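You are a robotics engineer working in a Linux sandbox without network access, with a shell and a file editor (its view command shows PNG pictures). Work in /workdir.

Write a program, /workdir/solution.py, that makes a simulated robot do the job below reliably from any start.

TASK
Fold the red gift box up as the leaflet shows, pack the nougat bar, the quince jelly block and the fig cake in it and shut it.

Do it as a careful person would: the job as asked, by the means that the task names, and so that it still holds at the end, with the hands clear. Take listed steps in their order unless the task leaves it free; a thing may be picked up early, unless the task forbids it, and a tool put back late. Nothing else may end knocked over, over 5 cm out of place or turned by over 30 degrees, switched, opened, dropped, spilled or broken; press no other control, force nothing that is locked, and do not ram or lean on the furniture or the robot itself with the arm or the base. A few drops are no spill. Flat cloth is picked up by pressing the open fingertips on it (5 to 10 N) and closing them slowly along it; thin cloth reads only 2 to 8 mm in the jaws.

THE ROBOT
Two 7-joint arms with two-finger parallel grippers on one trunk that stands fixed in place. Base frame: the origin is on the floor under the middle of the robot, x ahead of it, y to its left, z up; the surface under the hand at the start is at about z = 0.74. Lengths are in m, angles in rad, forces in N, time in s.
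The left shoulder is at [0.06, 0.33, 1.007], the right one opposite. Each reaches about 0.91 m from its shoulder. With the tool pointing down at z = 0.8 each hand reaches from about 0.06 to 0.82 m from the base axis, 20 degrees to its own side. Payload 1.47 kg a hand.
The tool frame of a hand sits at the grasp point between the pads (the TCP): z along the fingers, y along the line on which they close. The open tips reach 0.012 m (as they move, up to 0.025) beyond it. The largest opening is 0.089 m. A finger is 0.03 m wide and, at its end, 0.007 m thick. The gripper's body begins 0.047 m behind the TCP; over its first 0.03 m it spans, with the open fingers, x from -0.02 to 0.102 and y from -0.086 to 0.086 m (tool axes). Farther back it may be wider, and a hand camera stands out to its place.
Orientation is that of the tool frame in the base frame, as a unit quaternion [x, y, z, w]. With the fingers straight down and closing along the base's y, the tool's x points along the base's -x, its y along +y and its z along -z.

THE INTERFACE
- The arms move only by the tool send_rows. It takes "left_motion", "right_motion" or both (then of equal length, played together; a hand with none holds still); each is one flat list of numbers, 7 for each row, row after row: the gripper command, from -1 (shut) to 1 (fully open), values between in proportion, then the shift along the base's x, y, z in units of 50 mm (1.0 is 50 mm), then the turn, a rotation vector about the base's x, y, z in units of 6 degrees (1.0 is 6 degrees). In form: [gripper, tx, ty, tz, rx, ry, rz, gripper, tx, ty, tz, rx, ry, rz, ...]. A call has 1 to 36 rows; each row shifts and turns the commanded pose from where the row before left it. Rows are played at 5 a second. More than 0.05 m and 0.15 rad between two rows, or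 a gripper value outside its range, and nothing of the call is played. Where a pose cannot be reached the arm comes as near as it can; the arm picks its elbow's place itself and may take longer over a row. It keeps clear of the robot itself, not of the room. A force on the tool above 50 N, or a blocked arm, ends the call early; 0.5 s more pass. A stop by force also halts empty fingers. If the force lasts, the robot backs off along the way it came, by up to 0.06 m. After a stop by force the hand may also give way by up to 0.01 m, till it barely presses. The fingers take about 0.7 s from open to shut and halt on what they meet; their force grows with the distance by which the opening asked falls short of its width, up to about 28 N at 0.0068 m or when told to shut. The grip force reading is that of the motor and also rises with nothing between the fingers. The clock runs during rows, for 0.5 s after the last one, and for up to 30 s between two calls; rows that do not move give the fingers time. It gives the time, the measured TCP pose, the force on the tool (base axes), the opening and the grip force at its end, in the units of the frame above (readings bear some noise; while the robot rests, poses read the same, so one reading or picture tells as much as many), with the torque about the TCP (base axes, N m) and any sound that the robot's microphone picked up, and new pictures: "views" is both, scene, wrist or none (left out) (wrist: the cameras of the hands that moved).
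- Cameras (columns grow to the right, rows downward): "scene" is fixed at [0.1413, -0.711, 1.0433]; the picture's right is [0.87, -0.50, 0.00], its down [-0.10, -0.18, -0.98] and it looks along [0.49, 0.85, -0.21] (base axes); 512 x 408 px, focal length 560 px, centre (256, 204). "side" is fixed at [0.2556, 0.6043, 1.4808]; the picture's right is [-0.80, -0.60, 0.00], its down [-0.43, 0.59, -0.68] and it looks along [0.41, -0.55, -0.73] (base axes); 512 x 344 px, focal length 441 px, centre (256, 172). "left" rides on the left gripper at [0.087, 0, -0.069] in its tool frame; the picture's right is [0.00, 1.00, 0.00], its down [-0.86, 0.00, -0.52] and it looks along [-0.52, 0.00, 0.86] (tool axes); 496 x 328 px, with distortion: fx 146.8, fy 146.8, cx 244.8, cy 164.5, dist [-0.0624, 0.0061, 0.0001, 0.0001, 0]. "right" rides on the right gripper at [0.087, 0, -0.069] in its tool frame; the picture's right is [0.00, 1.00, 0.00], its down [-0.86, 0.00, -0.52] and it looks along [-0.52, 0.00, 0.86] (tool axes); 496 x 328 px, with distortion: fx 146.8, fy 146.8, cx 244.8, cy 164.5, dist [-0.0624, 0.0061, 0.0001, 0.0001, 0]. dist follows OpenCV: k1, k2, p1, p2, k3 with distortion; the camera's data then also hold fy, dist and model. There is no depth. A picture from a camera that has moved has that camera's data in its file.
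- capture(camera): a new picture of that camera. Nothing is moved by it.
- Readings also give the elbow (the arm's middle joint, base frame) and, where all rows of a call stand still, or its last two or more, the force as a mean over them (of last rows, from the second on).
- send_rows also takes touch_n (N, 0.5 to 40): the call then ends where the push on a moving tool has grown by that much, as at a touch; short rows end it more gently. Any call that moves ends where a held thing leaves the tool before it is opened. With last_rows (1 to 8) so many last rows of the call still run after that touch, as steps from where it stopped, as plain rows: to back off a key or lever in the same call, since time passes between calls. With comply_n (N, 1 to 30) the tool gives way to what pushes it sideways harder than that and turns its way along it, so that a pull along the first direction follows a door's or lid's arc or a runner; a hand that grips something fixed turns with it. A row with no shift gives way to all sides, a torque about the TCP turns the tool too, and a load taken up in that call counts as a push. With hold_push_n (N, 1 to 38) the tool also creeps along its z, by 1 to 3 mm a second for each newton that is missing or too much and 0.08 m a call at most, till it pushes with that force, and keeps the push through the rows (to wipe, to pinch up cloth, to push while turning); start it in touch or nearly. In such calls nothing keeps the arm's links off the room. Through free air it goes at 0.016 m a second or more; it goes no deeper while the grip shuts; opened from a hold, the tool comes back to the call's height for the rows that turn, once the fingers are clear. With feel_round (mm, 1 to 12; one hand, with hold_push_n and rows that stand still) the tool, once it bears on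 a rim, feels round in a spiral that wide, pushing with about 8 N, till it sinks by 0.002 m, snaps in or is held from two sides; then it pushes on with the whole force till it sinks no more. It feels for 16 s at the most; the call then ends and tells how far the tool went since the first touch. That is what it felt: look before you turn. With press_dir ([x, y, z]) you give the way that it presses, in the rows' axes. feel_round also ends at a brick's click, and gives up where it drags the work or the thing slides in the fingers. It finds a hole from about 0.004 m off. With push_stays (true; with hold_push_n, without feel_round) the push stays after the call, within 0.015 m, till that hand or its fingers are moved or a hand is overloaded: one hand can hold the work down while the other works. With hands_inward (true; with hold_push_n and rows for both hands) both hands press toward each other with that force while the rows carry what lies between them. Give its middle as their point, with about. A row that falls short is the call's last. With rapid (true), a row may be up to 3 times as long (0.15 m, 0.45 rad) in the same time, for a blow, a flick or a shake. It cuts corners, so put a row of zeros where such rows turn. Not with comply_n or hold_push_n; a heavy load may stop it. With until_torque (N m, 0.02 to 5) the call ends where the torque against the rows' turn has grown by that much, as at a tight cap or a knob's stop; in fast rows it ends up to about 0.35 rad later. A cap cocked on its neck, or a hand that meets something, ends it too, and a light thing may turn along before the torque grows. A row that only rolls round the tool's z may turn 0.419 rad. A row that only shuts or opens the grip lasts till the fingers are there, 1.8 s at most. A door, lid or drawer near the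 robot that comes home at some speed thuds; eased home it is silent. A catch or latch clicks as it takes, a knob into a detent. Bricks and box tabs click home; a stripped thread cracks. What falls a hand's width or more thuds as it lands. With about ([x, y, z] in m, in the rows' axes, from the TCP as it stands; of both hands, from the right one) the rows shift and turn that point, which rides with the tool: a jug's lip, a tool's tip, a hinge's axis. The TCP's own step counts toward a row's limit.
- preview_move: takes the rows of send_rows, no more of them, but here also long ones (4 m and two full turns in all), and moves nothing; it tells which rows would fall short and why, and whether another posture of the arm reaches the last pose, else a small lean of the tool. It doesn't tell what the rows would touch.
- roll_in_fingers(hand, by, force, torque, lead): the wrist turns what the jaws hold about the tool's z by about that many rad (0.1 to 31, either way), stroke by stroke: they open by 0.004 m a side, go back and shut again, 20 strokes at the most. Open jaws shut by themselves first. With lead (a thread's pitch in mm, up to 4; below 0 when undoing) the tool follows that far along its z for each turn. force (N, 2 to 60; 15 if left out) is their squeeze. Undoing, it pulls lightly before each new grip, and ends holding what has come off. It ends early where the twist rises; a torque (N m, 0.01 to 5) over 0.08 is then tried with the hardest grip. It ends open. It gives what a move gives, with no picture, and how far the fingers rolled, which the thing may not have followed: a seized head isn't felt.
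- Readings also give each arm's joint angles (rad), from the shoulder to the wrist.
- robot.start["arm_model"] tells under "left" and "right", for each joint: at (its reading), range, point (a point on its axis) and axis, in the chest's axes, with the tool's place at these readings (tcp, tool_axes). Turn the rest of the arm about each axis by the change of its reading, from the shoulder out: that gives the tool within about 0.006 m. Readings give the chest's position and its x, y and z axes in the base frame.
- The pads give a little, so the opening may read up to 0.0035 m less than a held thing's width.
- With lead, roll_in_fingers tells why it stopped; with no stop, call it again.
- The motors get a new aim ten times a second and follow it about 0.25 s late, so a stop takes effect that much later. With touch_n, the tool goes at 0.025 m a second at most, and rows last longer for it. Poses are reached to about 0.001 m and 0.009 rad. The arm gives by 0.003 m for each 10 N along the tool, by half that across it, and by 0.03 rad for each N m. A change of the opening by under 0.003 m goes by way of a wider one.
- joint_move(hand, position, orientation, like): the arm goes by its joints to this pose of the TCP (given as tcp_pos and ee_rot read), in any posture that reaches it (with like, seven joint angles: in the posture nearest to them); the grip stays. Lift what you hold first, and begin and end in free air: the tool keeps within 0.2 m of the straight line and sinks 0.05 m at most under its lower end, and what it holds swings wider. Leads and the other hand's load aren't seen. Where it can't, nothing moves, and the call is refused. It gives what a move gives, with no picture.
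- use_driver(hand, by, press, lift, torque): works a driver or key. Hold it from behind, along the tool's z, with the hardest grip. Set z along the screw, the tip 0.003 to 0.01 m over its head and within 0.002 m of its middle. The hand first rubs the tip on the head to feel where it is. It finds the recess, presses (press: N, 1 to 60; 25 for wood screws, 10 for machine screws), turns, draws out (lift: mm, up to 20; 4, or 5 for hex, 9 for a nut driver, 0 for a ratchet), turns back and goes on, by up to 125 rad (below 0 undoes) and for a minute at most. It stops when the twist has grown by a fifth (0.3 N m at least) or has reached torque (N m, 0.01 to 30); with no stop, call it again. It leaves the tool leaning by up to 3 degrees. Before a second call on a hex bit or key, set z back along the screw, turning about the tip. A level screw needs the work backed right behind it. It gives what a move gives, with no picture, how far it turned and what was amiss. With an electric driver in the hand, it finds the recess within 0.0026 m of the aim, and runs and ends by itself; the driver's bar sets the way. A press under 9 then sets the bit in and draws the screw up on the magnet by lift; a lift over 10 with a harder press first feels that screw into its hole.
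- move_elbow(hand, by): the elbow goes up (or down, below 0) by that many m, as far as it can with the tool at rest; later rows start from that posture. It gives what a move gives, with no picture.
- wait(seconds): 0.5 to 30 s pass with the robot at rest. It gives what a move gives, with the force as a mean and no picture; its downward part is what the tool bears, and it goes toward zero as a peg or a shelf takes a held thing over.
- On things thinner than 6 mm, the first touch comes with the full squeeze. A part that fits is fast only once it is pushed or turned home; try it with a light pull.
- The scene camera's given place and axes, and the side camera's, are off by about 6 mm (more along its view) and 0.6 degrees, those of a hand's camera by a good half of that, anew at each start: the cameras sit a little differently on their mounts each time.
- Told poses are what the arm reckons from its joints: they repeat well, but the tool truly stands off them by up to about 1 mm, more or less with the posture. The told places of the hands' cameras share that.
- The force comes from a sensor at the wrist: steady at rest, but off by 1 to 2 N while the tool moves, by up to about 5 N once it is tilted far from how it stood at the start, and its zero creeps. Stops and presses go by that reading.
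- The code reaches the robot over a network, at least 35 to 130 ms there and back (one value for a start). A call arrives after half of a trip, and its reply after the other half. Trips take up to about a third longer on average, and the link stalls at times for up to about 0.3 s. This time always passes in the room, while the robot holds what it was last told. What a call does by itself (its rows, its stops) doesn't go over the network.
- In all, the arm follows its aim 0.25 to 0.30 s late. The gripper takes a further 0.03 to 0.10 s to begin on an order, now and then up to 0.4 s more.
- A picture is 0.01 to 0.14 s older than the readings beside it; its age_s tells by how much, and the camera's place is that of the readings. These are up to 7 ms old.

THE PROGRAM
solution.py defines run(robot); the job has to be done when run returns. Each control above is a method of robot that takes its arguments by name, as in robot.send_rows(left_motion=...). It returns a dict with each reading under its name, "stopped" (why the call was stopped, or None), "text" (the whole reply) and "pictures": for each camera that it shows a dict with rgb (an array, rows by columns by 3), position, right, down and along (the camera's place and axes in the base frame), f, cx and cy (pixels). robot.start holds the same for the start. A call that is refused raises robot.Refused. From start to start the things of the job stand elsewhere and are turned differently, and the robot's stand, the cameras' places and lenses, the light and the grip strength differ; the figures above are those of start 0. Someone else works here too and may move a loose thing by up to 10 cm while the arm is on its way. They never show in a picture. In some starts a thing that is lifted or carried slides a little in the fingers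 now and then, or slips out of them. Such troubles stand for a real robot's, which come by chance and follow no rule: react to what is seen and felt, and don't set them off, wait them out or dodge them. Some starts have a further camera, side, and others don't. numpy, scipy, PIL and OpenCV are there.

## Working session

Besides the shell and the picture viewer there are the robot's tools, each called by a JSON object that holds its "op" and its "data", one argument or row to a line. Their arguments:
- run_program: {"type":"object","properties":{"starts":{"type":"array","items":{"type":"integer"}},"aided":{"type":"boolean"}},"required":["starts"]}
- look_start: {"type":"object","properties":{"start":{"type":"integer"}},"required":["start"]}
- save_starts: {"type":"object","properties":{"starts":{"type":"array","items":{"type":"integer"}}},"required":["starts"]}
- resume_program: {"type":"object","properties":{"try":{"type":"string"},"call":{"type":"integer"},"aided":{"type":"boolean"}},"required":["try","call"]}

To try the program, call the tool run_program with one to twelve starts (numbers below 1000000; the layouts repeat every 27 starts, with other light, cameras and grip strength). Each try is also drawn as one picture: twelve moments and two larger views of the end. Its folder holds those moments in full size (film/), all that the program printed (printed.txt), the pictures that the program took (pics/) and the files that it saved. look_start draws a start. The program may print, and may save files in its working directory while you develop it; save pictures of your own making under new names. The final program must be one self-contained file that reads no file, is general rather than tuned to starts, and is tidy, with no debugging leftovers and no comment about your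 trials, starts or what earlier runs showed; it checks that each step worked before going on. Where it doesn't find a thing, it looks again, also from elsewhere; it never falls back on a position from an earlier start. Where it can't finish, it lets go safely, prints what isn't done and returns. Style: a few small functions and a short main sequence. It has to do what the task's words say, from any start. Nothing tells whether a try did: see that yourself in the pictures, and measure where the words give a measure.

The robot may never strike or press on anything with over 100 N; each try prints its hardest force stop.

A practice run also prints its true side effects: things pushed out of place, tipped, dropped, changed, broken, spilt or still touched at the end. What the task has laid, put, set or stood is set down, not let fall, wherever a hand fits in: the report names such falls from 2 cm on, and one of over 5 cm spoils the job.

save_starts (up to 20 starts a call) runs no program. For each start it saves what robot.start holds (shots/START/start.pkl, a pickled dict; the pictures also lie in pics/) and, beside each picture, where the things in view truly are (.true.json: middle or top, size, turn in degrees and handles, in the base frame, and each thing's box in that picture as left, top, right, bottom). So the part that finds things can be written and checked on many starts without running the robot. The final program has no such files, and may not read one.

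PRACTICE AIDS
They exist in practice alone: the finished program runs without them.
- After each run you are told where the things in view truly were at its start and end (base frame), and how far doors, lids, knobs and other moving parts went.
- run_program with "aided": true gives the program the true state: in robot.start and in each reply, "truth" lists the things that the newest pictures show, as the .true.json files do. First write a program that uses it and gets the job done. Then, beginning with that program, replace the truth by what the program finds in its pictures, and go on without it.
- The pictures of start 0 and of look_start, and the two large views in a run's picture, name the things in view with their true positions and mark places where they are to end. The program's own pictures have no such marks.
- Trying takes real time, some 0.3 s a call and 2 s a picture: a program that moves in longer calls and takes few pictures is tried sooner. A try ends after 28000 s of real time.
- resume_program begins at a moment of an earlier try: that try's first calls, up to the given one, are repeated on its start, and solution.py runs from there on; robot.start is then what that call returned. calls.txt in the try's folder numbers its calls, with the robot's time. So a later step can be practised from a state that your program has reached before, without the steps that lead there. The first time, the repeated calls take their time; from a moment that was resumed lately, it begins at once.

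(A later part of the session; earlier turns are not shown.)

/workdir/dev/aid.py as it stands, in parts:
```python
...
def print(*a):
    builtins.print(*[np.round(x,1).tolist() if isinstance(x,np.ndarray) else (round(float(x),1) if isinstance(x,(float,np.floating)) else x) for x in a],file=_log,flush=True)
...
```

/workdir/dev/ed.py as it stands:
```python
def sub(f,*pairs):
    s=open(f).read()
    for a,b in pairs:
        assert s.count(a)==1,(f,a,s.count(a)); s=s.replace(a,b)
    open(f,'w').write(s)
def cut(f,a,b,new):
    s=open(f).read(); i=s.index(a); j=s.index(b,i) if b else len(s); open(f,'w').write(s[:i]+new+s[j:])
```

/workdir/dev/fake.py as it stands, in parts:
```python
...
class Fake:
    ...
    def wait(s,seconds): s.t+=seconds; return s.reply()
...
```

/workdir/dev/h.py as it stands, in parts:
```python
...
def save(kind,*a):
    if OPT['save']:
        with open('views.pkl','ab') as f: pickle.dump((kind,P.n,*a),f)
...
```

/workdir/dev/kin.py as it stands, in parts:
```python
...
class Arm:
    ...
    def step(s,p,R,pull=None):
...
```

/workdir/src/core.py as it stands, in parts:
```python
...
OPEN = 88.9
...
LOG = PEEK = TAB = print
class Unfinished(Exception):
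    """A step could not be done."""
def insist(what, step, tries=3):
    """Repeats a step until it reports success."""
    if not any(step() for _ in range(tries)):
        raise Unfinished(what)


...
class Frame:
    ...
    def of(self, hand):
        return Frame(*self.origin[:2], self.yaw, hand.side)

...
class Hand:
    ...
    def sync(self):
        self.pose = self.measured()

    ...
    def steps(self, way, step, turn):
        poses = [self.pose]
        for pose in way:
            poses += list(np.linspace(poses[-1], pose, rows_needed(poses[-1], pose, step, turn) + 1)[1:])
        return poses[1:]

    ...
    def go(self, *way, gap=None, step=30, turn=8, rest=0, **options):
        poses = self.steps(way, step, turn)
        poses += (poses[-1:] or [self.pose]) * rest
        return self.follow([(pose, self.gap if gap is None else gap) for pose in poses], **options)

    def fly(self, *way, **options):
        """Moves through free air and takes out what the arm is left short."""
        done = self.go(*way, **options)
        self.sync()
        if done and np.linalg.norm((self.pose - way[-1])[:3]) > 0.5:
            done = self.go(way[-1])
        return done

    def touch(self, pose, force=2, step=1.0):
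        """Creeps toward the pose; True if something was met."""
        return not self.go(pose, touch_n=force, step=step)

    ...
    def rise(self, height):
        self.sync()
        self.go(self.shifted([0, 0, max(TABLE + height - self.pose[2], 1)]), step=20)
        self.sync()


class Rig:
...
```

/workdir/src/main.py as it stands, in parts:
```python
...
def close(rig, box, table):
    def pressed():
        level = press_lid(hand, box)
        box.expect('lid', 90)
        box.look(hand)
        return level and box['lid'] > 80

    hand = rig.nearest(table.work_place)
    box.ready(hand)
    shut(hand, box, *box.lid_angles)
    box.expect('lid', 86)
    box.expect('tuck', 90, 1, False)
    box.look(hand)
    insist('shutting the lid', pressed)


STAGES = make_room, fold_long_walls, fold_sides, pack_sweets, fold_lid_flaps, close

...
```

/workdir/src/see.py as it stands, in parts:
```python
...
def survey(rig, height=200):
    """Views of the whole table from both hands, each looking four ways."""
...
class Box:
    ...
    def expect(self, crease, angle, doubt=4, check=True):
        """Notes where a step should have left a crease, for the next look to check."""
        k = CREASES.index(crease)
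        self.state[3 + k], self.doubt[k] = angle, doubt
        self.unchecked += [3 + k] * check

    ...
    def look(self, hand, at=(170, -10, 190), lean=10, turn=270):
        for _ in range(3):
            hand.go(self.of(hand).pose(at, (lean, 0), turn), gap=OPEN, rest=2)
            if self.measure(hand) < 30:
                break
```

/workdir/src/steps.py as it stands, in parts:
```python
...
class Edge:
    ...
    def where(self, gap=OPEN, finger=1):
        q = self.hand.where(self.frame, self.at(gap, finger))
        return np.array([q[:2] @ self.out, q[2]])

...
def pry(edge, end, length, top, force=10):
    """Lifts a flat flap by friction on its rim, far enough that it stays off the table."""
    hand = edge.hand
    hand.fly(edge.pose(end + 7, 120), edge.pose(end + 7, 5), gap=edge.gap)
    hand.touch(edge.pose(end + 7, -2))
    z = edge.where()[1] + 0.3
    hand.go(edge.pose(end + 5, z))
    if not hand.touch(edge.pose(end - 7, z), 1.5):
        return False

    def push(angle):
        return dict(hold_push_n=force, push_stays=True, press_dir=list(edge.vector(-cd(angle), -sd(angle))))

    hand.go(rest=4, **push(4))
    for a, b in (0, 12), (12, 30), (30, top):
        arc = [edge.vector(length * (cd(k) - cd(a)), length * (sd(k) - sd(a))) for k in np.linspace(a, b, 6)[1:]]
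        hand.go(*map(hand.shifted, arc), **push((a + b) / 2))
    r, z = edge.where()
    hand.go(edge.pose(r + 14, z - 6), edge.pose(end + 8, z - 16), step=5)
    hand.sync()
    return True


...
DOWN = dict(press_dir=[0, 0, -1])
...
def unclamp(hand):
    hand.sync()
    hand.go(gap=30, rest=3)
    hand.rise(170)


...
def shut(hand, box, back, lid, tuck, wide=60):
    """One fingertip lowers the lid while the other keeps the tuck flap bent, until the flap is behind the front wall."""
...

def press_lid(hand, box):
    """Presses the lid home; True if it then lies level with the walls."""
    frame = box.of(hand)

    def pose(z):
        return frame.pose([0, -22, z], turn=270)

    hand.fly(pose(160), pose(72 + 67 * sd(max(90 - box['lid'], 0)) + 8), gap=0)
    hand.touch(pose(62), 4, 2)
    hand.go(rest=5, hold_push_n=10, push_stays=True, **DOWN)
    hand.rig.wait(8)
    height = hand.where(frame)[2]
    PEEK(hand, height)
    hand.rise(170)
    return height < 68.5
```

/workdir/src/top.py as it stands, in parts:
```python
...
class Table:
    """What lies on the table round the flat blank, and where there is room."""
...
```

```bash
cd /workdir; python3 dev/brief.py 060 pack | cut -c1-1800; cat dev/h.py
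```

```text
#### 060_start112
[355] == pack_sweets 741.1 | [355] pack nougat bar right 2.5 0 | [377] laid [-0.6, -16.6, 29.8] [0.4, 0.3, -0.8] | [386] pack quince jelly block right 15.1 16 | [402] pack quince jelly block right 15 16 | [424] laid [28, 21.2, 14.6] [0.3, 0.4, 0.4] | [427] spot qui [476, 39, 88] [9.2, 0.5, 19.5] | [435] pack fig cake left 8.8 16 | [443] spot fig [539, 357, -6] [-0.2, 1, 3.8] | [457] laid [32.8, 24.9, 21.2] [-0.4, -1.1, 0.2] | [460] spot fig [481, 107, 89] [3.8, 1.2, -2.8] | [468] == fold_lid_flaps 910.6 | [490] tuck grip 3 | [501] tuck=74 | [533] STOP stopped in row 5 (left hand): the held thing left the tool; the commanded pose is now the measured one [-1.2, -0.7, 0.7] [-3.2, -5.6, 26.9] | [540] == close 1081.2 | [549] peek astride front=86 lid=5 tuck=73 lwing=86 rwing=85 [0.9, 0, 0.1] 0.4 [454, 75, -91] 0 holder [82, -14, 64] | [551] peek [91, 30, 78, 40] front=86 lid=28 tuck=79 lwing=86 rwing=90 [1.7, -0.3, 3.6] 1.5 [453, 75, -91] 0 holder [82, -13, 64] | [553] peek [91, 38, 98, 40] front=86 lid=34 tuck=97 lwing=88 rwing=90 [0.7, -0.2, 5.1] 2.1 [454, 75, -91] 0 holder [82, -14, 64] | [555] peek [91, 48, 111, 40] front=86 lid=41 tuck=110 lwing=88 rwing=90 [-0.3, -0.6, 6.1] 2.7 [454, 75, -91] 0 holder [82, -14, 64] | [557] peek [91, 58, 113, 40] front=86 lid=51 tuck=112 lwing=88 rwing=91 [1.8, -1.7, 3.7] 3.4 [454, 75, -91] 0 holder [82, -14, 64] | [559] peek [91, 68, 105, 35] front=86 lid=58 tuck=110 lwing=88 rwing=91 [4.7, -1, 4.5] 3.7 [453, 75, -91] 0 holder [82, -13, 64] | [560] STOP stopped in row 4 (left hand): the held thing left the tool; the commanded pose is now the measured one [0.5, -1.7, 1.6] [-0.3, -0.9, 26.7] | [562] peek 76 front=85 lid=71 tuck=101 lwing=89 rwing=90 [3.5, -0.7, 3.9] 2.3 [452, 76, -89] 0 holder [82, -15, 64]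 | [564] peek free front=85 bac
#### 060_start118
[357] == pack_sweets 744.3 | [357] pack nougat bar right 2.5 0 | [379] laid [-0.7, -16.4, 29.7] [-0.3, -0.7, -0.5] | [388] pack quince jelly block right 5.3 16 | [397] spot qui [600, -202, -3] [0.2, 1.5, -5.2] | [409] STOP stopped in row 9 (right hand): the held thing left the tool; the commanded pose is now the measured one [0.2, 0, 0.3] [-0.6, 0.1, -1.2] | [409] laid [29.2, 23.4, 15.2] [-0.6, 0.1, -1.2] | [412] spot qui [479, 36, 88] [8, 2.4, 2.2] | [420] pack fig cake left 5.3 16 | [442] laid [35.7, 23.7, 21.6] [-0.3, 0.3, 0.5] | [445] spot fig [479, 109, -91] [11, 2.6, 5.1] | [453] == fold_lid_flaps 888.2 | [475] tuck grip 3.2 | [486] tuck=74(76) | [524] == close 1060.3 | [533] peek astride front=86 lid=4 tuck=73 lwing=88 rwing=88 [1.4, -0.3, -1.1] 0.5 [456, 77, -91] 0 holder [82, -14, 64] | [535] peek [91, 30, 78, 40] back=91 lid=26 tuck=82 lwing=88 rwing=90 [1.9, -1.3, 1.9] 1.2 [456, 77, -91] 0 holder [82, -14, 64] | [537] peek [91, 38, 98, 40] front=86 lid=32 tuck=101 lwing=88 rwing=90 [0.8, -0.1, 4.6] 1.9 [456, 77, -91] 0 holder [82, -14, 64] | [539] peek [91, 48, 111, 40] front=86 lid=40 tuck=113 lwing=88 rwing=90 [0.4, 1, 6.2] 2.6 [456, 77, -91] 0 holder [82, -14, 64] | [541] peek [91, 58, 113, 40] front=86 lid=49 tuck=115 lwing=88 rwing=90 [2, 0.2, 3.9] 2.8 [456, 77, -91] 0 holder [82, -14, 64] | [543] peek [91, 68, 105, 35] front=86 lid=58 tuck=113 lwing=88 rwing=90 [5.4, 0.9, 4.2] 5.1 [455, 77, -91] 0 holder [82, -13, 64] | [544] STOP stopped in row 3 (left hand): the held thing left the tool; the commanded pose is now the measured one [-1.3, 0.5, 3.4] [-1.2, -4, 26.7] | [546] peek 76 front=86 lid=70 tuck=102 lwing=89 rwing=89 [3.3, 0.7, 3.3] 2.4 [455, 78, -90] 0 holder [82, -14, 64] | [548] peek free front=86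 back=91 lid=72 tuck=102 lwing=89 rwing=89 [1.2,
#### 060_start119
[340] == pack_sweets 719.6 | [340] pack nougat bar right 0 0 | [357] pack nougat bar right 0 0 | [377] [458, -66, -87] ERR 1.8, -3.7, 0.4 0.88  | [379] laid [-0.2, -16.5, 30] [-0.3, 0.2, -0.9] | [388] pack quince jelly block right 85.4 16 | [417] pack quince jelly block right 5.3 16 | [437] [458, -66, -87] ERR 0.4, -3.1, 0.2 0.87  | [439] laid [29.7, 22.5, 14.2] [0.7, 0.5, 0.6] | [442] spot qui [484, -99, -88] [8.5, 2.2, 0.4] | [450] pack fig cake left 6.6 16 | [456] spot fig [715, 246, 27] [1.2, 0.2, 3.2] | [459] spot fig [715, 246, 27] [0.2, 0.8, 5] | [473] laid [35.1, 25.1, 22.3] [0.3, 0.2, 0.2] | [476] spot fig [481, -26, 95] [11.4, 1.2, 3.7] | [484] == fold_lid_flaps 941.4 | [507] tuck grip 3.2 | [518] tuck=74 | [556] tuck=74(80) | [556] == close 1117.9 | [565] peek astride front=86 back=91 lid=4 tuck=74 lwing=88 rwing=90 [0.9, -1.9, -0.2] 0.7 [462, -66, -88] 0 holder [80, -13, 64] | [567] peek [91, 30, 78, 40] front=86 back=91 lid=28 tuck=80 lwing=92 rwing=90 [2.3, -0.5, 2.4] 1.7 [462, -66, -88] 0 holder [80, -13, 64] | [569] peek [91, 38, 98, 40] front=86 back=91 lid=35 tuck=98 lwing=92 rwing=90 [1.5, -0.6, 3.6] 1.7 [462, -66, -88] 0 holder [80, -13, 64] | [571] peek [91, 48, 111, 40] front=86 back=91 lid=42 tuck=111 lwing=93 rwing=90 [0.4, -1.1, 5.6] 2 [462, -67, -88] 0 holder [81, -13, 64] | [573] peek [91, 58, 113, 40] front=86 back=91 lid=52 tuck=113 lwing=94 rwing=90 [0.2, 0, 5.4] 2.6 [462, -67, -88] 0 holder [81, -13, 64] | [575] peek [91, 68, 105, 35] front=86 back=91 lid=58 tuck=110 lwing=95 rwing=90 [6.3, 0.8, 2.6] 4.5 [462, -67, -88] 0 holder [81, -13, 64] | [576] STOP stopped in row 4 (right hand): the held thing left the tool; the commanded pose is now the measured one [-1.2, 4.1, 26.5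] [1.4, 1, 0.6] | [578] peek 76 front=86 lid=68 tuck=103 lwing=102 
#### 060_start121
[316] == pack_sweets 677.6 | [316] pack nougat bar right 0 0 | [343] pack nougat bar right 2.5 0 | [358] pack nougat bar right 0 0 | [378] laid [0.2, -14.1, 29.3] [-0.9, -0.1, -0.9] | [387] pack quince jelly block right 5.3 16 | [414] pack quince jelly block right 7.8 16 | [428] pack quince jelly block right 5.3 16 | [434] spot qui [559, -374, 163] [-0.8, -3.1, -1.5] | [450] laid [30.7, 23.9, 14.2] [-0.1, -0.8, 1.8] | [453] spot qui [478, -102, -92] [10.1, -2, -15.2] | [461] pack fig cake left 5.3 16 | [482] laid [35.6, 23.9, 21.4] [-0.3, 0.4, 0] | [485] spot fig [481, -29, 92] [-0.9, 0.4, -4] | [493] == fold_lid_flaps 944.4 | [509] lfe=84 | [527] tuck=73 | [564] tuck=73(80) | [564] == close 1119.2 | [573] peek astride front=87 lid=5 tuck=73 lwing=89 rwing=89 [-1, 0.7, 1.6] 0.6 [459, -67, -89] 0 holder [80, -13, 64] | [575] peek [91, 30, 78, 40] front=87 lid=27 tuck=79 lwing=93 rwing=89 [1.7, 2.1, 1.6] 1.7 [459, -67, -89] 0 holder [80, -13, 64] | [577] peek [91, 38, 98, 40] front=87 lid=33 tuck=98 lwing=94 rwing=89 [0, 0.2, 4.5] 2.2 [459, -67, -89] 0 holder [80, -13, 64] | [579] peek [91, 48, 111, 40] front=87 lid=40 tuck=110 lwing=94 rwing=89 [-0.7, 0.2, 6] 3 [459, -67, -89] 0 holder [80, -13, 64] | [581] peek [91, 58, 113, 40] front=87 lid=50 tuck=113 lwing=96 rwing=89 [-0.7, 0.5, 5.1] 2.5 [459, -67, -89] 0 holder [80, -13, 64] | [583] peek [91, 68, 105, 35] front=87 lid=56 tuck=111 lwing=97 rwing=89 [4.6, 1, 3.1] 4.5 [459, -67, -89] 0 holder [80, -13, 63] | [584] STOP stopped in row 4 (right hand): the held thing left the tool; the commanded pose is now the measured one [-2.9, 3.9, 27] [0.4, 1, 1] | [586] peek 76 front=87 lid=68 tuck=104 lwing=108 rwing=89 [5.7, -0.4, 5.3] 4.5 [458,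 -68, -90] 0 holder [80, -13, 63] | [588] peek free front=87 back=91 lid=74 tuck=102 l
# development harness: logs estimates against the truth, can overrule them, checkpoints stages
import sys; sys.path.insert(0,'/workdir/src')
import builtins, pickle, os, glob, traceback, copy, time
import core, see, top, steps, carry, main
from main import *
_log=open('log.txt','w')
def log(*a):
    builtins.print(f'[{P.n}]',*[np.round(x,1).tolist() if isinstance(x,np.ndarray) else (round(float(x),1) if isinstance(x,(float,np.floating)) else x) for x in a],file=_log,flush=True)
for m in (core,see,top,steps,carry,main): m.LOG=log
SH={c:''.join(w[0] for w in c.split()) if len(c.split())>2 else c.split()[0] if c[:4] not in('left','righ') else c[0]+'wing' for c in CREASES}
T={}; FRESH=set(); SAVED=[]; OPT={'cheat':0,'sweet':0,'save':1}
def note(r):
    for t in r.get('truth') or []:
        n=t['name'].replace('red gift box ','').replace('tuck flap','tuck').replace('lid wing','wing'); T[n]=t; FRESH.add(n)
LIM=np.array([[-3.054,3.054],[-2.025,2.059],[-3.054,3.054],[-.052,3.159],[-3.054,3.054],[-1.658,3.107],[-3.054,3.054]]); NEAR={}
class Proxy:
    n=0
    def __getattr__(s,name):
        def call(**kw):
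            try: r=getattr(s.robot,name)(**kw)
            except s.Refused as e: s.n+=1; log('REFUSED',name,str(e)[:200]); raise
            s.n+=1; note(r); st=r.get('stopped')
            if st and 'as much as was asked' not in st: log('STOP',st[:110],np.array(r['left_wrist_force']),np.array(r['right_wrist_force']))
            for h in ('left','right'):
                if h+'_joint angles' in r and (kw.get('hand')==h or h+'_motion' in kw):
                    q=np.array(r[h+'_joint angles']); near=min((q-LIM[:,0]).min(),(LIM[:,1]-q).min())<.06
                    if (name=='joint_move' and OPT.get('joints')) or near and not NEAR.get(h): log('J' if name=='joint_move' else 'LIMIT',h[0],q)
                    NEAR[h]=near
            if r.get('heard'): log('HEARD',r['heard'])
            for l in r['text'].split('\n'):
                if 'reach' in l or 'short' in l: log('NOTE',l[:170])
            return r
        return call
P=Proxy()
def true_place(n): t=T[n]; return np.r_[np.array(t['centre'][:2])*1000,t['yaw']]
def true_state(est):
    s=est.copy(); s[:3]=true_place('red gift box'); s[2]=est[2]+wrap(s[2]-est[2])
    for k,c in enumerate(CREASES):
        if c in FRESH and 'now' in T[c]: s[3+k]=T[c]['now']
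    return s
def slim(v):
    v=copy.copy(v); v.rgb=v.rgb.astype('u1'); v.lens={k:x for k,x in v.lens.items() if k!='rgb'}; del v.chroma,v.red; return v
def save(kind,*a):
    if OPT['save']:
        with open('views.pkl','ab') as f: pickle.dump((kind,P.n,*a),f)
_measure=Box.measure; shown={}
def measure(box,*hands,**kw):
    FRESH.clear(); prior=box.state.copy(); t0=time.process_time(); r=_measure(box,*hands,**kw)
    if not T:
        log('look',box.place,round(box.share,2),' '.join(f'{SH[c]}={box[c]:.0f}' for c in CREASES if abs(box[c]-prior[3+CREASES.index(c)])>2)); save('box',[slim(v) for v in box.views],prior,box.doubt.copy(),None); return r
    s=true_state(box.state); o=[]
    for k,c in enumerate(CREASES):
        if abs(s[3+k]-shown.get(c,0))>2.5 or abs(s[3+k]-box[c])>5: o.append(f'{SH[c]}={s[3+k]:.0f}'+(f'({box[c]:.0f})' if abs(s[3+k]-box[c])>2 else '')); shown[c]=s[3+k]
    log(''.join(h.name[0] for h in hands),np.round(s[:3]).astype(int).tolist(),'err',box.place-s[:3],f'{box.share:.2f}',*o,f"tilt {T['red gift box']['tilt']}" if T['red gift box']['tilt']>1 else '')
    save('box',[slim(v) for v in box.views],prior,box.doubt.copy(),s)
    if OPT['cheat']: box.state=s; return np.linalg.norm((s-prior)[:3]*[1,1,2])
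    return r
Box.measure=measure
_spot=Table.spot
def spot(table,name,views,*a,**kw):
    prior=table.sweets[name].copy(); p=_spot(table,name,views,*a,**kw); t=true_place(name) if name in T else None
    save('sweet',[slim(v) for v in views],name,prior,t)
    log('spot',name[:3],p if t is None else t,'' if t is None else None if p is None else np.r_[(p-t)[:2],wrap(p[2]-t[2],180)])
    if OPT['sweet']: p=table.sweets[name]=t
    return p
Table.spot=spot
def peek(hand,tag):
    if not T or not OPT.get('peek',1): return
    FRESH.clear(); P.capture(camera='scene'); t=T['red gift box']; fr=Frame(*true_place('red gift box'),hand.side)
    log('peek',tag,*[f"{SH[c]}={T[c]['now']:.0f}" for c in ('front wall','back wall','lid','tuck','left wing','right wing') if c in FRESH],hand.read('wrist_force'),hand.read('grasp_force'),np.round(true_place('red gift box')),t['tilt'],'holder',np.round(hand.other.where(Frame(*true_place('red gift box'),-hand.side),(0,10,tip_reach(20)))))
for m in (core,see,top,steps,carry,main): m.PEEK=peek
def traced(mod,name,show=None):
    f=getattr(mod,name)
    def g(*a,**k):
        n=P.n; r=f(*a,**k); log(name,f'from {n}','' if r is None else r,*(show(*a,**k) if show else [])); return r
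    if isinstance(mod,type): setattr(mod,name,g)
    else:
        for m in (steps,carry,main):
            if getattr(m,name,None) is f: setattr(m,name,g)
def begin(robot,**opt):
    OPT.update(opt); P.robot=robot; P.start=robot.start; P.Refused=robot.Refused; note(robot.start); return Rig(P)
def checkpoint(rig,box,table):
    b=copy.copy(box); b.views=None
    pickle.dump((b,table,[(h.pose,h.gap,h.mount,h.wood,h.loaded) for h in rig.hands]),open(f'ck{P.n}.pkl','wb'))
def restore(rig,run,n):
    box,table,hs=pickle.load(open(glob.glob(f'/workdir/runs/{run}*/ck{n}.pkl')[0],'rb')); P.n=n
    for h,k in zip(rig.hands,hs): h.pose,h.gap,h.mount,h.wood,h.loaded=k
    return box,table
def play(robot,first=0,last=99,resume=None,**opt):
    rig=begin(robot,**opt)
    try:
        if resume: box,table=restore(rig,*resume)
        else:
            views=survey(rig); box=Box(rig,views); table=Table(views,box.place)
            save('survey',[slim(v) for v in views],{n:true_place(n) for n in [*SWEETS,'red gift box'] if n in T})
            if T:
                log('survey',true_place('red gift box'),box.place-true_place('red gift box'),*[None if p is None else np.round(np.r_[(p-true_place(n))[:2],wrap(p[2]-true_place(n)[2],180)]) for n,p in table.sweets.items()])
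                if OPT['sweet']: table.sweets={n:true_place(n) for n in SWEETS}
        for stage in main.STAGES[first:last]:
            checkpoint(rig,box,table); log('==',stage.__name__,rig.reply['t']); stage(rig,box,table)
        checkpoint(rig,box,table); log('== end',rig.reply['t'])
    except Exception as e: log(traceback.format_exc()[-700:])
def state_at(run,n):
    with open(glob.glob(f'/workdir/runs/{run}*/views.pkl')[0],'rb') as f:
        while True:
            r=pickle.load(f)
            if r[0]=='box' and r[1]==n: return r
def tab(hand,tag,box=None):
    if not T: return
    FRESH.clear(); P.capture(camera=hand.other.name); n=hand.name; g=lambda c:T[c]['now'] if c in T else 0
    if f'{n} inner wall' not in FRESH or f'{n} outer wall' not in FRESH or f'{n} wall top' not in FRESH: k=set(FRESH); P.capture(camera='scene'); FRESH.update(k)
    a=[g(f'{n} {c}') for c in ('outer wall','wall top','inner wall')]; c=np.cumsum(a); L=np.array([63.05,6.8,62.9])
    fr=Frame(*true_place('red gift box'),hand.side); gap=hand.read('finger_gap')*1000
    log(tag,a,'tab',np.r_[83.25+L@cd(c),1.5+L@sd(c)],'F/B',g('front wall'),g('back wall'),'ears',g(f'{n} front ear'),g(f'{n} back ear'),'pad',hand.where(fr,(PAD,gap/2,tip_reach(gap))),'g',gap,hand.read('grasp_force'),'F',hand.read('wrist_force')@fr.axes,'box',np.round(np.array(T['red gift box']['centre'])*1000),T['red gift box']['yaw'],T['red gift box']['tilt'])
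for m in (core,see,top,steps,carry,main): m.TAB=tab
```

```bash
cd /workdir; for s in 112 118 119 121; do echo "## $s"; grep -n -A14 'peek \[91, 68' runs/060_start$s/log.txt | cut -d- -f2- | cut -c1-190; done; ls runs/060_start112; cat runs/060_start112/printed.txt | head; cat dev/fake.py | head -80
```

```text
## 112
## 118
## 119
## 121
calls.txt
ck14.pkl
ck143.pkl
ck355.pkl
ck468.pkl
ck540.pkl
ck579.pkl
ck63.pkl
film
film.png
log.txt
pics
printed.txt
solution.py
views.pkl
# kinematic stand-in: catches Python errors, far reaches and near misses
import os,sys
from v import *
if os.environ.get('SRC'):
    for m in ('core','see','top','steps','carry','main'): del sys.modules[m]
    sys.path.insert(0,os.environ['SRC']); from main import *
from kin import Arm
import core,see,top,steps,carry,main,json,traceback,types
def truth(s):
    T={}
    for f in glob.glob(f'/workdir/shots/{s}/pics/*.true.json'):
        d=json.load(open(f))
        for t in (d if isinstance(d,list) else d['things']): T[t['name']]=t
    return {n:np.r_[np.array(t['centre'][:2])*1000,t['yaw']] for n,t in T.items() if n in SWEETS or n=='red gift box'}
class Fake:
    class Refused(Exception): pass
    def __init__(s,n):
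        s.start=pickle.load(open(f'/workdir/shots/{n}/start.pkl','rb')); s.r=dict(s.start); s.t=0; s.far={}; s.calls=0; s.arm={h:Arm(s.start,h) for h in ('left','right')}; s.trace=[]
    def reply(s,**k): s.calls+=1; s.r={**s.r,'stopped':None,'text':'','heard':None,**k}; return s.r
    def wait(s,seconds): s.t+=seconds; return s.reply()
    def capture(s,camera): return {'pictures':s.start['pictures']}
    def joint_move(s,hand,position,orientation,like):
        a=s.arm[hand]; q0=a.q.copy(); a.nearest(np.array(position),Rot.from_quat(orientation).as_matrix(),np.array(like)); s.t+=.6+np.abs(a.q-q0).max()*1.2
        s.trace.append((hand,'JUMP',a.q.copy(),a.swing(q0,a.q))); return s.reply(**{hand+'_tcp_pos':position,hand+'_ee_rot':orientation,hand+'_joint angles':a.q.copy(),hand+'_elbow':a.elbow()})
    def move_elbow(s,hand,by):
        a=s.arm[hand]; a.lift(by); s.t+=2; s.trace.append((hand,'ELBOW',a.q.copy(),0)); return s.reply(**{hand+'_joint angles':a.q.copy(),hand+'_elbow':a.elbow()})
    def send_rows(s,**k):
        o={}; chain=[f.name for f in traceback.extract_stack() if f.filename.split('/')[-1] in('steps.py','carry.py','main.py') and f.name[0]!='<'][-2:]; who=[f.name for f in traceback.extract_stack() if f.filename.split('/')[-1] in('steps.py','carry.py','main.py')][-1:]
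        for h,side in (('left',-1),('right',1)):
            if h+'_motion' not in k: continue
            rows=np.reshape(k[h+'_motion'],(-1,7)); assert 1<=len(rows)<=36; p=np.array(s.r[h+'_tcp_pos']); R=Rot.from_quat(s.r[h+'_ee_rot'])
            for i,r in enumerate(rows):
                assert np.linalg.norm(r[1:4])<=1.0001 and np.linalg.norm(r[4:])*6<=8.59,(who,r)
                p=p+r[1:4]*.05; R=Rot.from_rotvec(r[4:]*6,degrees=True)*R
                d=np.linalg.norm(p*1000+R.apply([0,0,-270])-[60,-330*side,1007])
                if d>700: s.far[who[0] if who else '']=max(s.far.get(who[0] if who else '',0),round(d))
                e=s.arm[h].track(p,R.as_matrix()); s.trace.append((h,'/'.join(chain),s.arm[h].q.copy(),e))
                if 'touch_n' in k and who!=['take'] and i>=len(rows)*.62: break
            g=(r[0]+1)/2*OPEN
            o.update({h+'_joint angles':s.arm[h].q.copy(),h+'_elbow':s.arm[h].elbow(),h+'_tcp_pos':p,h+'_ee_rot':R.as_quat(),h+'_finger_gap':max(g,3)/1000,h+'_grasp_force':3 if g else 28,h+'_wrist_force':[0,0,k.get('hold_push_n',0)]})
        s.t+=len(rows)*.2+.6
        if 'touch_n' in k and who!=['take']: o['stopped']='touch'
        if who==['roll_wall']: o['heard']='click'
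        return s.reply(**o)
for m in (core,see,top,steps,carry,main): m.PEEK=m.TAB=lambda *a:0; m.LOG=lambda *a:OUT.append(a) if a[0] in('pack','front') else 0
def measure(box,*h): box.unchecked=[]; box.views=[]; return 0
Box.measure=measure; Table.spot=lambda t,n,v:t.sweets[n]; carry.View=lambda h:0
for n in map(int,sys.argv[1:]):
    OUT=[]; T=truth(n); f=Fake(n); rig=Rig(f); b=T['red gift box']
    for h in rig.hands: h.rig=rig
    f.capture=lambda camera:{'pictures':{camera:{'dist':[0,0],'fy':f.start['pictures'][camera]['f'],**{k:v for k,v in f.start['pictures'][camera].items() if v is not None}}}}
    V=[View(h) for h in rig.hands]; box=Box.__new__(Box); box.state=np.r_[b,np.zeros(16)]; box.doubt=np.zeros(16); box.unchecked=[]
    top.table_edge=lambda v,b,axis,*a:(402 if n in (0,2,3,11,15,17,18,26) else 353) if axis==0 else -404 if n in (3,5,13) else -354 if n in (2,15,11,17,19) else -254 if n in (0,4,24,9,21,25) else -304; table=Table(V,b); table.sweets={k:T[k].copy() for k in SWEETS}
    keep=see.View; see.View=lambda h:0; see.survey(rig); see.View=keep
    try:
        for st in STAGES: st(rig,box,table)
    except Exception: print(traceback.format_exc()[-500:])
    print(n,b.astype(int),round(f.t),f.calls,f.far,*[f'{a[1][0]}{a[2][0]}{a[3]:.0f}' if a[0]=='pack' else f'{a[1]:.0f}' for a in OUT])
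    import itertools
    for h in ('left','right'):
        for k,g in itertools.groupby([t for t in f.trace if t[0]==h],key=lambda t:t[1]):
            g=list(g); Q=np.array([t[2] for t in g]); e=max(t[3] for t in g); lim=f.arm[h].range; near=np.minimum(Q-lim[:,0],lim[:,1]-Q).min(0)
            bad=[f'j{i+1}:{near[i]:.2f}' for i in range(7) if near[i]<.1]
            if os.environ.get('V') or bad or e>(300 if k=='JUMP' else 1.5): print('  ',h[0],k[-28:],' '.join(f'{v:.1f}' for v in Q[-1]),f'e{e:.0f}' if e>1.5 else '',*bad)
```

```bash
cd /workdir; for s in 112 118 119 121; do echo "## $s"; tail -n 11 runs/060_start$s/log.txt | cut -c1-170; done; ls runs/060_start112/pics | head -5; ls runs/060_start112/pics | wc -l; tail -3 runs/060_start112/calls.txt | cut -c1-300; nproc
```

```text
## 112
[557] peek [91.0, 58.0, 113.0, 40.0] front=86 lid=51 tuck=112 lwing=88 rwing=91 [1.8, -1.7, 3.7] 3.4 [454.0, 75.0, -91.0] 0 holder [82.0, -14.0, 64.0]
[559] peek [91.0, 68.0, 105.0, 35.0] front=86 lid=58 tuck=110 lwing=88 rwing=91 [4.7, -1.0, 4.5] 3.7 [453.0, 75.0, -91.0] 0 holder [82.0, -13.0, 64.0]
[560] STOP stopped in row 4 (left hand): the held thing left the tool; the commanded pose is now the measured one [0.5, -1.7, 1.6] [-0.3, -0.9, 26.7]
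[562] peek 76 front=85 lid=71 tuck=101 lwing=89 rwing=90 [3.5, -0.7, 3.9] 2.3 [452.0, 76.0, -89.0] 0 holder [82.0, -15.0, 64.0]
[564] peek free front=85 back=91 lid=73 tuck=101 lwing=89 rwing=89 [0.4, -2.1, 3.6] 0.8 [450.0, 75.0, -90.0] 0 holder [86.0, -13.0, 137.0]
[566] peek 88 front=85 back=91 lid=87 tuck=92 lwing=89 rwing=89 [-1.0, -0.9, 3.4] 0.2 [450.0, 75.0, -90.0] 0 holder [86.0, -13.0, 137.0]
[568] peek up front=85 lid=69 tuck=102 lwing=89 rwing=89 [-0.5, -0.5, 0.4] 0.0 [450.0, 75.0, -90.0] 0 holder [86.0, -13.0, 137.0]
[570] l [450, 75, -90] err [-0.5, -2.4, 0.3] 0.73 lid=69(84) tuck=102(90) rbe=89(92) rwing=89 lwing=90 lwt=94(90) 
[576] peek 62.3 front=85 back=91 lid=92 tuck=87 lwing=89 rwing=89 [-3.1, 1.6, 10.5] 21.9 [450.0, 75.0, -90.0] 0 holder [85.0, -13.0, 137.0]
[579] l [450, 75, -90] err [-1.5, -1.2, 0.0] 0.85 front=85(92) lid=92(87) tuck=87(90) 
[579] == end 1135.6
## 118
[541] peek [91.0, 58.0, 113.0, 40.0] front=86 lid=49 tuck=115 lwing=88 rwing=90 [2.0, 0.2, 3.9] 2.8 [456.0, 77.0, -91.0] 0 holder [82.0, -14.0, 64.0]
[543] peek [91.0, 68.0, 105.0, 35.0] front=86 lid=58 tuck=113 lwing=88 rwing=90 [5.4, 0.9, 4.2] 5.1 [455.0, 77.0, -91.0] 0 holder [82.0, -13.0, 64.0]
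[544] STOP stopped in row 3 (left hand): the held thing left the tool; the commanded pose is now the measured one [-1.3, 0.5, 3.4] [-1.2, -4.0, 26.7]
[546] peek 76 front=86 lid=70 tuck=102 lwing=89 rwing=89 [3.3, 0.7, 3.3] 2.4 [455.0, 78.0, -90.0] 0 holder [82.0, -14.0, 64.0]
[548] peek free front=86 back=91 lid=72 tuck=102 lwing=89 rwing=89 [1.2, -0.8, 2.4] 1.3 [454.0, 77.0, -90.0] 0 holder [85.0, -15.0, 138.0]
[550] peek 88 front=86 back=91 lid=86 tuck=93 lwing=89 rwing=89 [0.1, -0.2, 3.5] 0.7 [454.0, 77.0, -90.0] 0 holder [85.0, -15.0, 138.0]
[552] peek up front=86 lid=68 tuck=103 lwing=89 rwing=89 [0.2, 0.7, 0.3] 0.1 [453.0, 77.0, -90.0] 0 holder [85.0, -14.0, 138.0]
[554] l [453, 77, -90] err [0.5, -2.1, -0.9] 0.76 lid=68(85) tuck=103(90) rbe=89(92) lwt=94(90) 
[560] peek 62.1 front=86 back=91 lid=92 tuck=87 lwing=89 rwing=89 [-2.8, 2.1, 9.1] 18.0 [454.0, 77.0, -90.0] 0 holder [85.0, -15.0, 138.0]
[563] l [454, 77, -90] err [-0.3, -1.5, -0.8] 0.84 front=86(92) lid=92(85) tuck=87(90) 
[563] == end 1116.5
## 119
[573] peek [91.0, 58.0, 113.0, 40.0] front=86 back=91 lid=52 tuck=113 lwing=94 rwing=90 [0.2, 0.0, 5.4] 2.6 [462.0, -67.0, -88.0] 0 holder [81.0, -13.0, 64.0]
[575] peek [91.0, 68.0, 105.0, 35.0] front=86 back=91 lid=58 tuck=110 lwing=95 rwing=90 [6.3, 0.8, 2.6] 4.5 [462.0, -67.0, -88.0] 0 holder [81.0, -13.0, 64.0]
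[576] STOP stopped in row 4 (right hand): the held thing left the tool; the commanded pose is now the measured one [-1.2, 4.1, 26.5] [1.4, 1.0, 0.6]
[578] peek 76 front=86 lid=68 tuck=103 lwing=102 rwing=90 [5.8, 0.0, 3.8] 4.2 [461.0, -67.0, -89.0] 0 holder [80.0, -13.0, 64.0]
[580] peek free front=86 back=91 lid=73 tuck=101 lwing=89 rwing=90 [1.2, 1.4, 2.9] 1.2 [458.0, -66.0, -89.0] 0 holder [83.0, -12.0, 137.0]
[582] peek 88 front=86 back=91 lid=87 tuck=92 lwing=89 rwing=90 [0.9, 1.4, 2.7] 1.7 [458.0, -66.0, -89.0] 0 holder [83.0, -12.0, 137.0]
[584] peek up front=86 lid=70 tuck=102 lwing=89 rwing=90 [0.3, 0.1, -0.1] 0.1 [458.0, -66.0, -89.0] 0 holder [83.0, -12.0, 137.0]
[586] r [458, -66, -89] err [0.9, 0.2, -0.3] 0.75 lid=70(82) tuck=102(90) lbe=89(92) liw=85(90) 
[592] peek 62.4 front=86 back=91 lid=92 tuck=87 lwing=89 rwing=90 [-2.2, -2.3, 10.1] 18.0 [458.0, -66.0, -89.0] 0 holder [83.0, -12.0, 137.0]
[595] r [458, -66, -89] err [0.9, -0.1, -0.2] 0.85 front=86(92) lid=92(87) tuck=87(90) liw=85(90) 
[595] == end 1173.2
## 121
[581] peek [91.0, 58.0, 113.0, 40.0] front=87 lid=50 tuck=113 lwing=96 rwing=89 [-0.7, 0.5, 5.1] 2.5 [459.0, -67.0, -89.0] 0 holder [80.0, -13.0, 64.0]
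[583] peek [91.0, 68.0, 105.0, 35.0] front=87 lid=56 tuck=111 lwing=97 rwing=89 [4.6, 1.0, 3.1] 4.5 [459.0, -67.0, -89.0] 0 holder [80.0, -13.0, 63.0]
[584] STOP stopped in row 4 (right hand): the held thing left the tool; the commanded pose is now the measured one [-2.9, 3.9, 27.0] [0.4, 1.0, 1.0]
[586] peek 76 front=87 lid=68 tuck=104 lwing=108 rwing=89 [5.7, -0.4, 5.3] 4.5 [458.0, -68.0, -90.0] 0 holder [80.0, -13.0, 63.0]
[588] peek free front=87 back=91 lid=74 tuck=102 lwing=89 rwing=89 [-0.1, 1.4, 3.4] 1.2 [456.0, -67.0, -90.0] 0 holder [83.0, -13.0, 137.0]
[590] peek 88 front=87 back=91 lid=87 tuck=92 lwing=89 rwing=89 [-0.4, 2.2, 3.4] 1.0 [456.0, -67.0, -90.0] 0 holder [83.0, -13.0, 137.0]
[592] peek up front=87 lid=71 tuck=103 lwing=89 rwing=89 [-0.9, 0.5, 0.1] 0.0 [456.0, -67.0, -90.0] 0 holder [83.0, -12.0, 137.0]
[594] r [456, -67, -90] err [-0.1, 1.8, -0.2] 0.75 lid=71(85) tuck=103(90) rwt=94(90) lfe=89(83) liw=84(90) 
[600] peek 62.1 front=87 back=91 lid=92 tuck=87 lwing=89 rwing=89 [-3.4, -2.1, 9.7] 22.2 [456.0, -67.0, -90.0] 0 holder [83.0, -13.0, 137.0]
[603] r [456, -67, -90] err [0.6, 0.3, -0.4] 0.86 lid=92(85) tuck=87(90) lfe=89(83) liw=85(90) 
[603] == end 1174.3
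000_left.json
000_left.png
000_right.json
000_right.png
000_scene.json
178
577 1133.3 s send_rows
578 1135.6 s send_rows
579 1135.7 s capture
2
```

```bash
cd /workdir; ls view | head -40; cat dev/ed.py
```

```text
a.png
avg.npy
b.png
m_left.png
m_scene.png
m_side.png
def sub(f,*pairs):
    s=open(f).read()
    for a,b in pairs:
        assert s.count(a)==1,(f,a,s.count(a)); s=s.replace(a,b)
    open(f,'w').write(s)
def cut(f,a,b,new):
    s=open(f).read(); i=s.index(a); j=s.index(b,i) if b else len(s); open(f,'w').write(s[:i]+new+s[j:])
```

```bash
cd /workdir; python3 -c "
from PIL import Image
import glob
im=Image.open('runs/060_start112/film/'+sorted(__import__('os').listdir('runs/060_start112/film'))[0]); print(im.size)
im=Image.open('runs/060_start112/pics/000_scene.png'); im.crop((280,50,512,290)).resize((928,960),Image.LANCZOS).save('view/a.png')"
```

```text
(640, 400)
```

View /workdir/view/a.png

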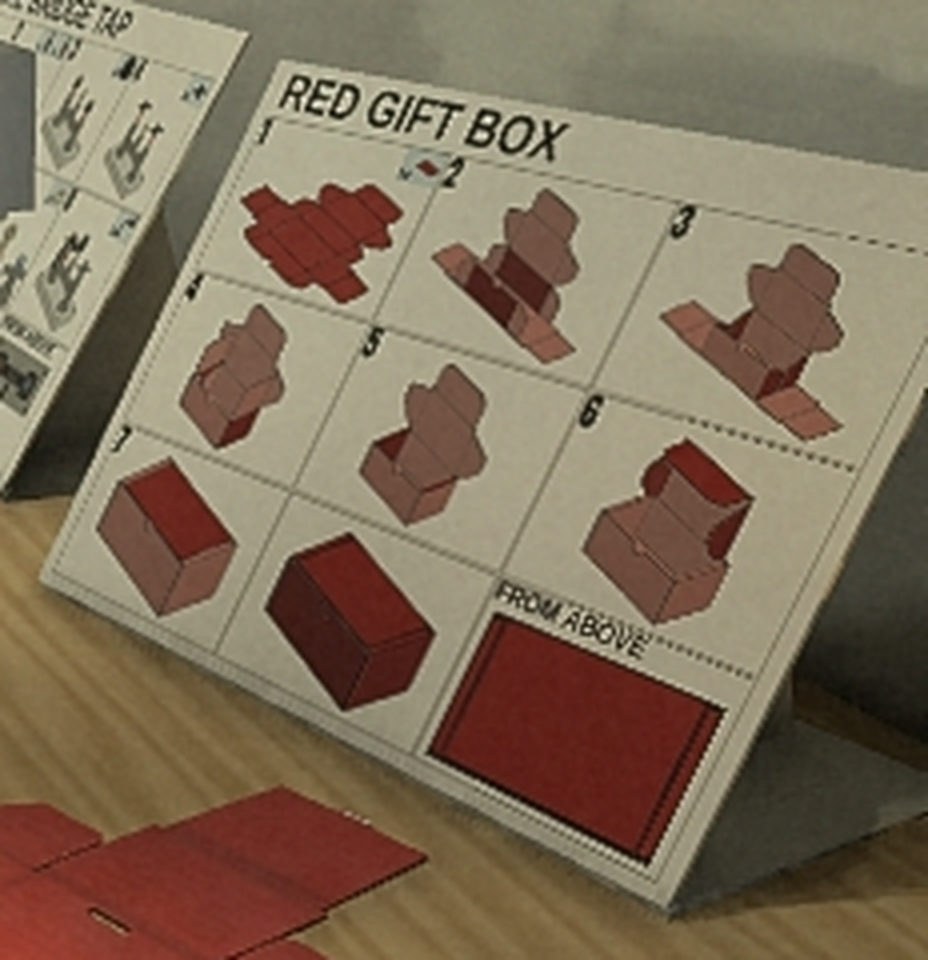

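```bash
cd /workdir
python3 - <<'E'
import sys; sys.path.insert(0,'dev')
from ed import *
cut('src/steps.py','def press_lid',None,'''def press_lid(hand, box):
    """Presses the lid home; True if a light touch afterwards finds it level with the walls."""
    frame = box.of(hand)

    def pose(z):
        return frame.pose([0, -22, z], turn=270)

    hand.fly(pose(160), pose(92), gap=0)
    hand.touch(pose(62), 4, 2)
    hand.go(rest=5, hold_push_n=10, push_stays=True, **DOWN)
    hand.rig.wait(8)
    hand.go(pose(80), step=6, rest=4)
    hand.touch(pose(62), 2, 1.5)
    height = hand.where(frame)[2]
    PEEK(hand, height)
    hand.rise(170)
    return height < 68.5
''')
sub('src/steps.py',('''    hand.sync()
    hand.go(gap=30, rest=3)''','''    hand.sync()
    hand.go(gap=min(hand.gap + 30, OPEN), rest=3)'''))
sub('src/core.py',('''    if not any(step() for _ in range(tries)):
        raise Unfinished(what)''','''    for _ in range(tries):
        if step():
            return
        print(f'Not done yet: {what}.')
    raise Unfinished(what)'''))
cut('src/main.py','STAGES = ',None,'''STAGES = {'sliding the blank into reach': make_room, 'folding the long walls': fold_long_walls, 'folding the sides': fold_sides,
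          'packing the sweets': pack_sweets, 'folding the flaps of the lid': fold_lid_flaps, 'shutting the lid': close}


def run(robot):
    rig, to_do = Rig(robot), list(STAGES)
    try:
        views = survey(rig)
        box = Box(rig, views)
        table = Table(views, box.place)
        for stage in STAGES.values():
            stage(rig, box, table)
            print(f'Done: {to_do.pop(0)}.')
    except (Unfinished, robot.Refused) as step:
        print(f'Gave up at {step}. Not done: {", ".join(to_do)}.')
        for hand in rig.hands:
            unclamp(hand)
''')
sub('src/main.py',("box.expect('lid', 86)\n","box.expect('lid', 72, 8)\n"),("    box.expect('tuck', 90, 1, False)\n    box.look(hand)\n    insist","    box.expect('tuck', 100, 1, False)\n    box.look(hand)\n    insist"),
 ("        box.expect('lid', 90)\n","        box.expect('lid', 90)\n        box.expect('tuck', 88, 1, False)\n"))
sub('dev/h.py',("for stage in main.STAGES[first:last]:","for stage in list(main.STAGES.values())[first:last]:"))
sub('dev/fake.py',("for st in STAGES: st","for st in STAGES.values(): st"))
E
grep -n 'share\|\.views\|top.found' src/*.py | cut -c1-160; python3 -m pyflakes --version; python3 -m vulture --version
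```

```text
src/see.py:76:    share = np.linspace(0, 1, 7)[:, None, None, None]
src/see.py:77:    return [(share * part + (1 - share) * part[:, None]).reshape(-1, 3) for part in map(np.array, parts)]
src/see.py:151:    Returns the state and the share of the outline that was found."""
src/see.py:219:        self.state, share = fit(views, self.state, np.r_[10, 10, 5, self.doubt / 30], {hand.name: hand.mount for hand in rig.hands})
src/see.py:220:        if share < 0.5:
src/see.py:266:        (self.state, self.share), self.views = found, views
src/top.py:13:        self.views, self.step, self.corner = views, step, np.subtract(middle, half)
src/top.py:76:            contrast, place = sharpen(top.views, name, np.r_[top.xy[i, j], yaw])
src/top.py:79:    top.found = sorted(found, key=lambda pair: -pair[0])
python3.13: No module named pyflakes
python3.13: No module named vulture
```

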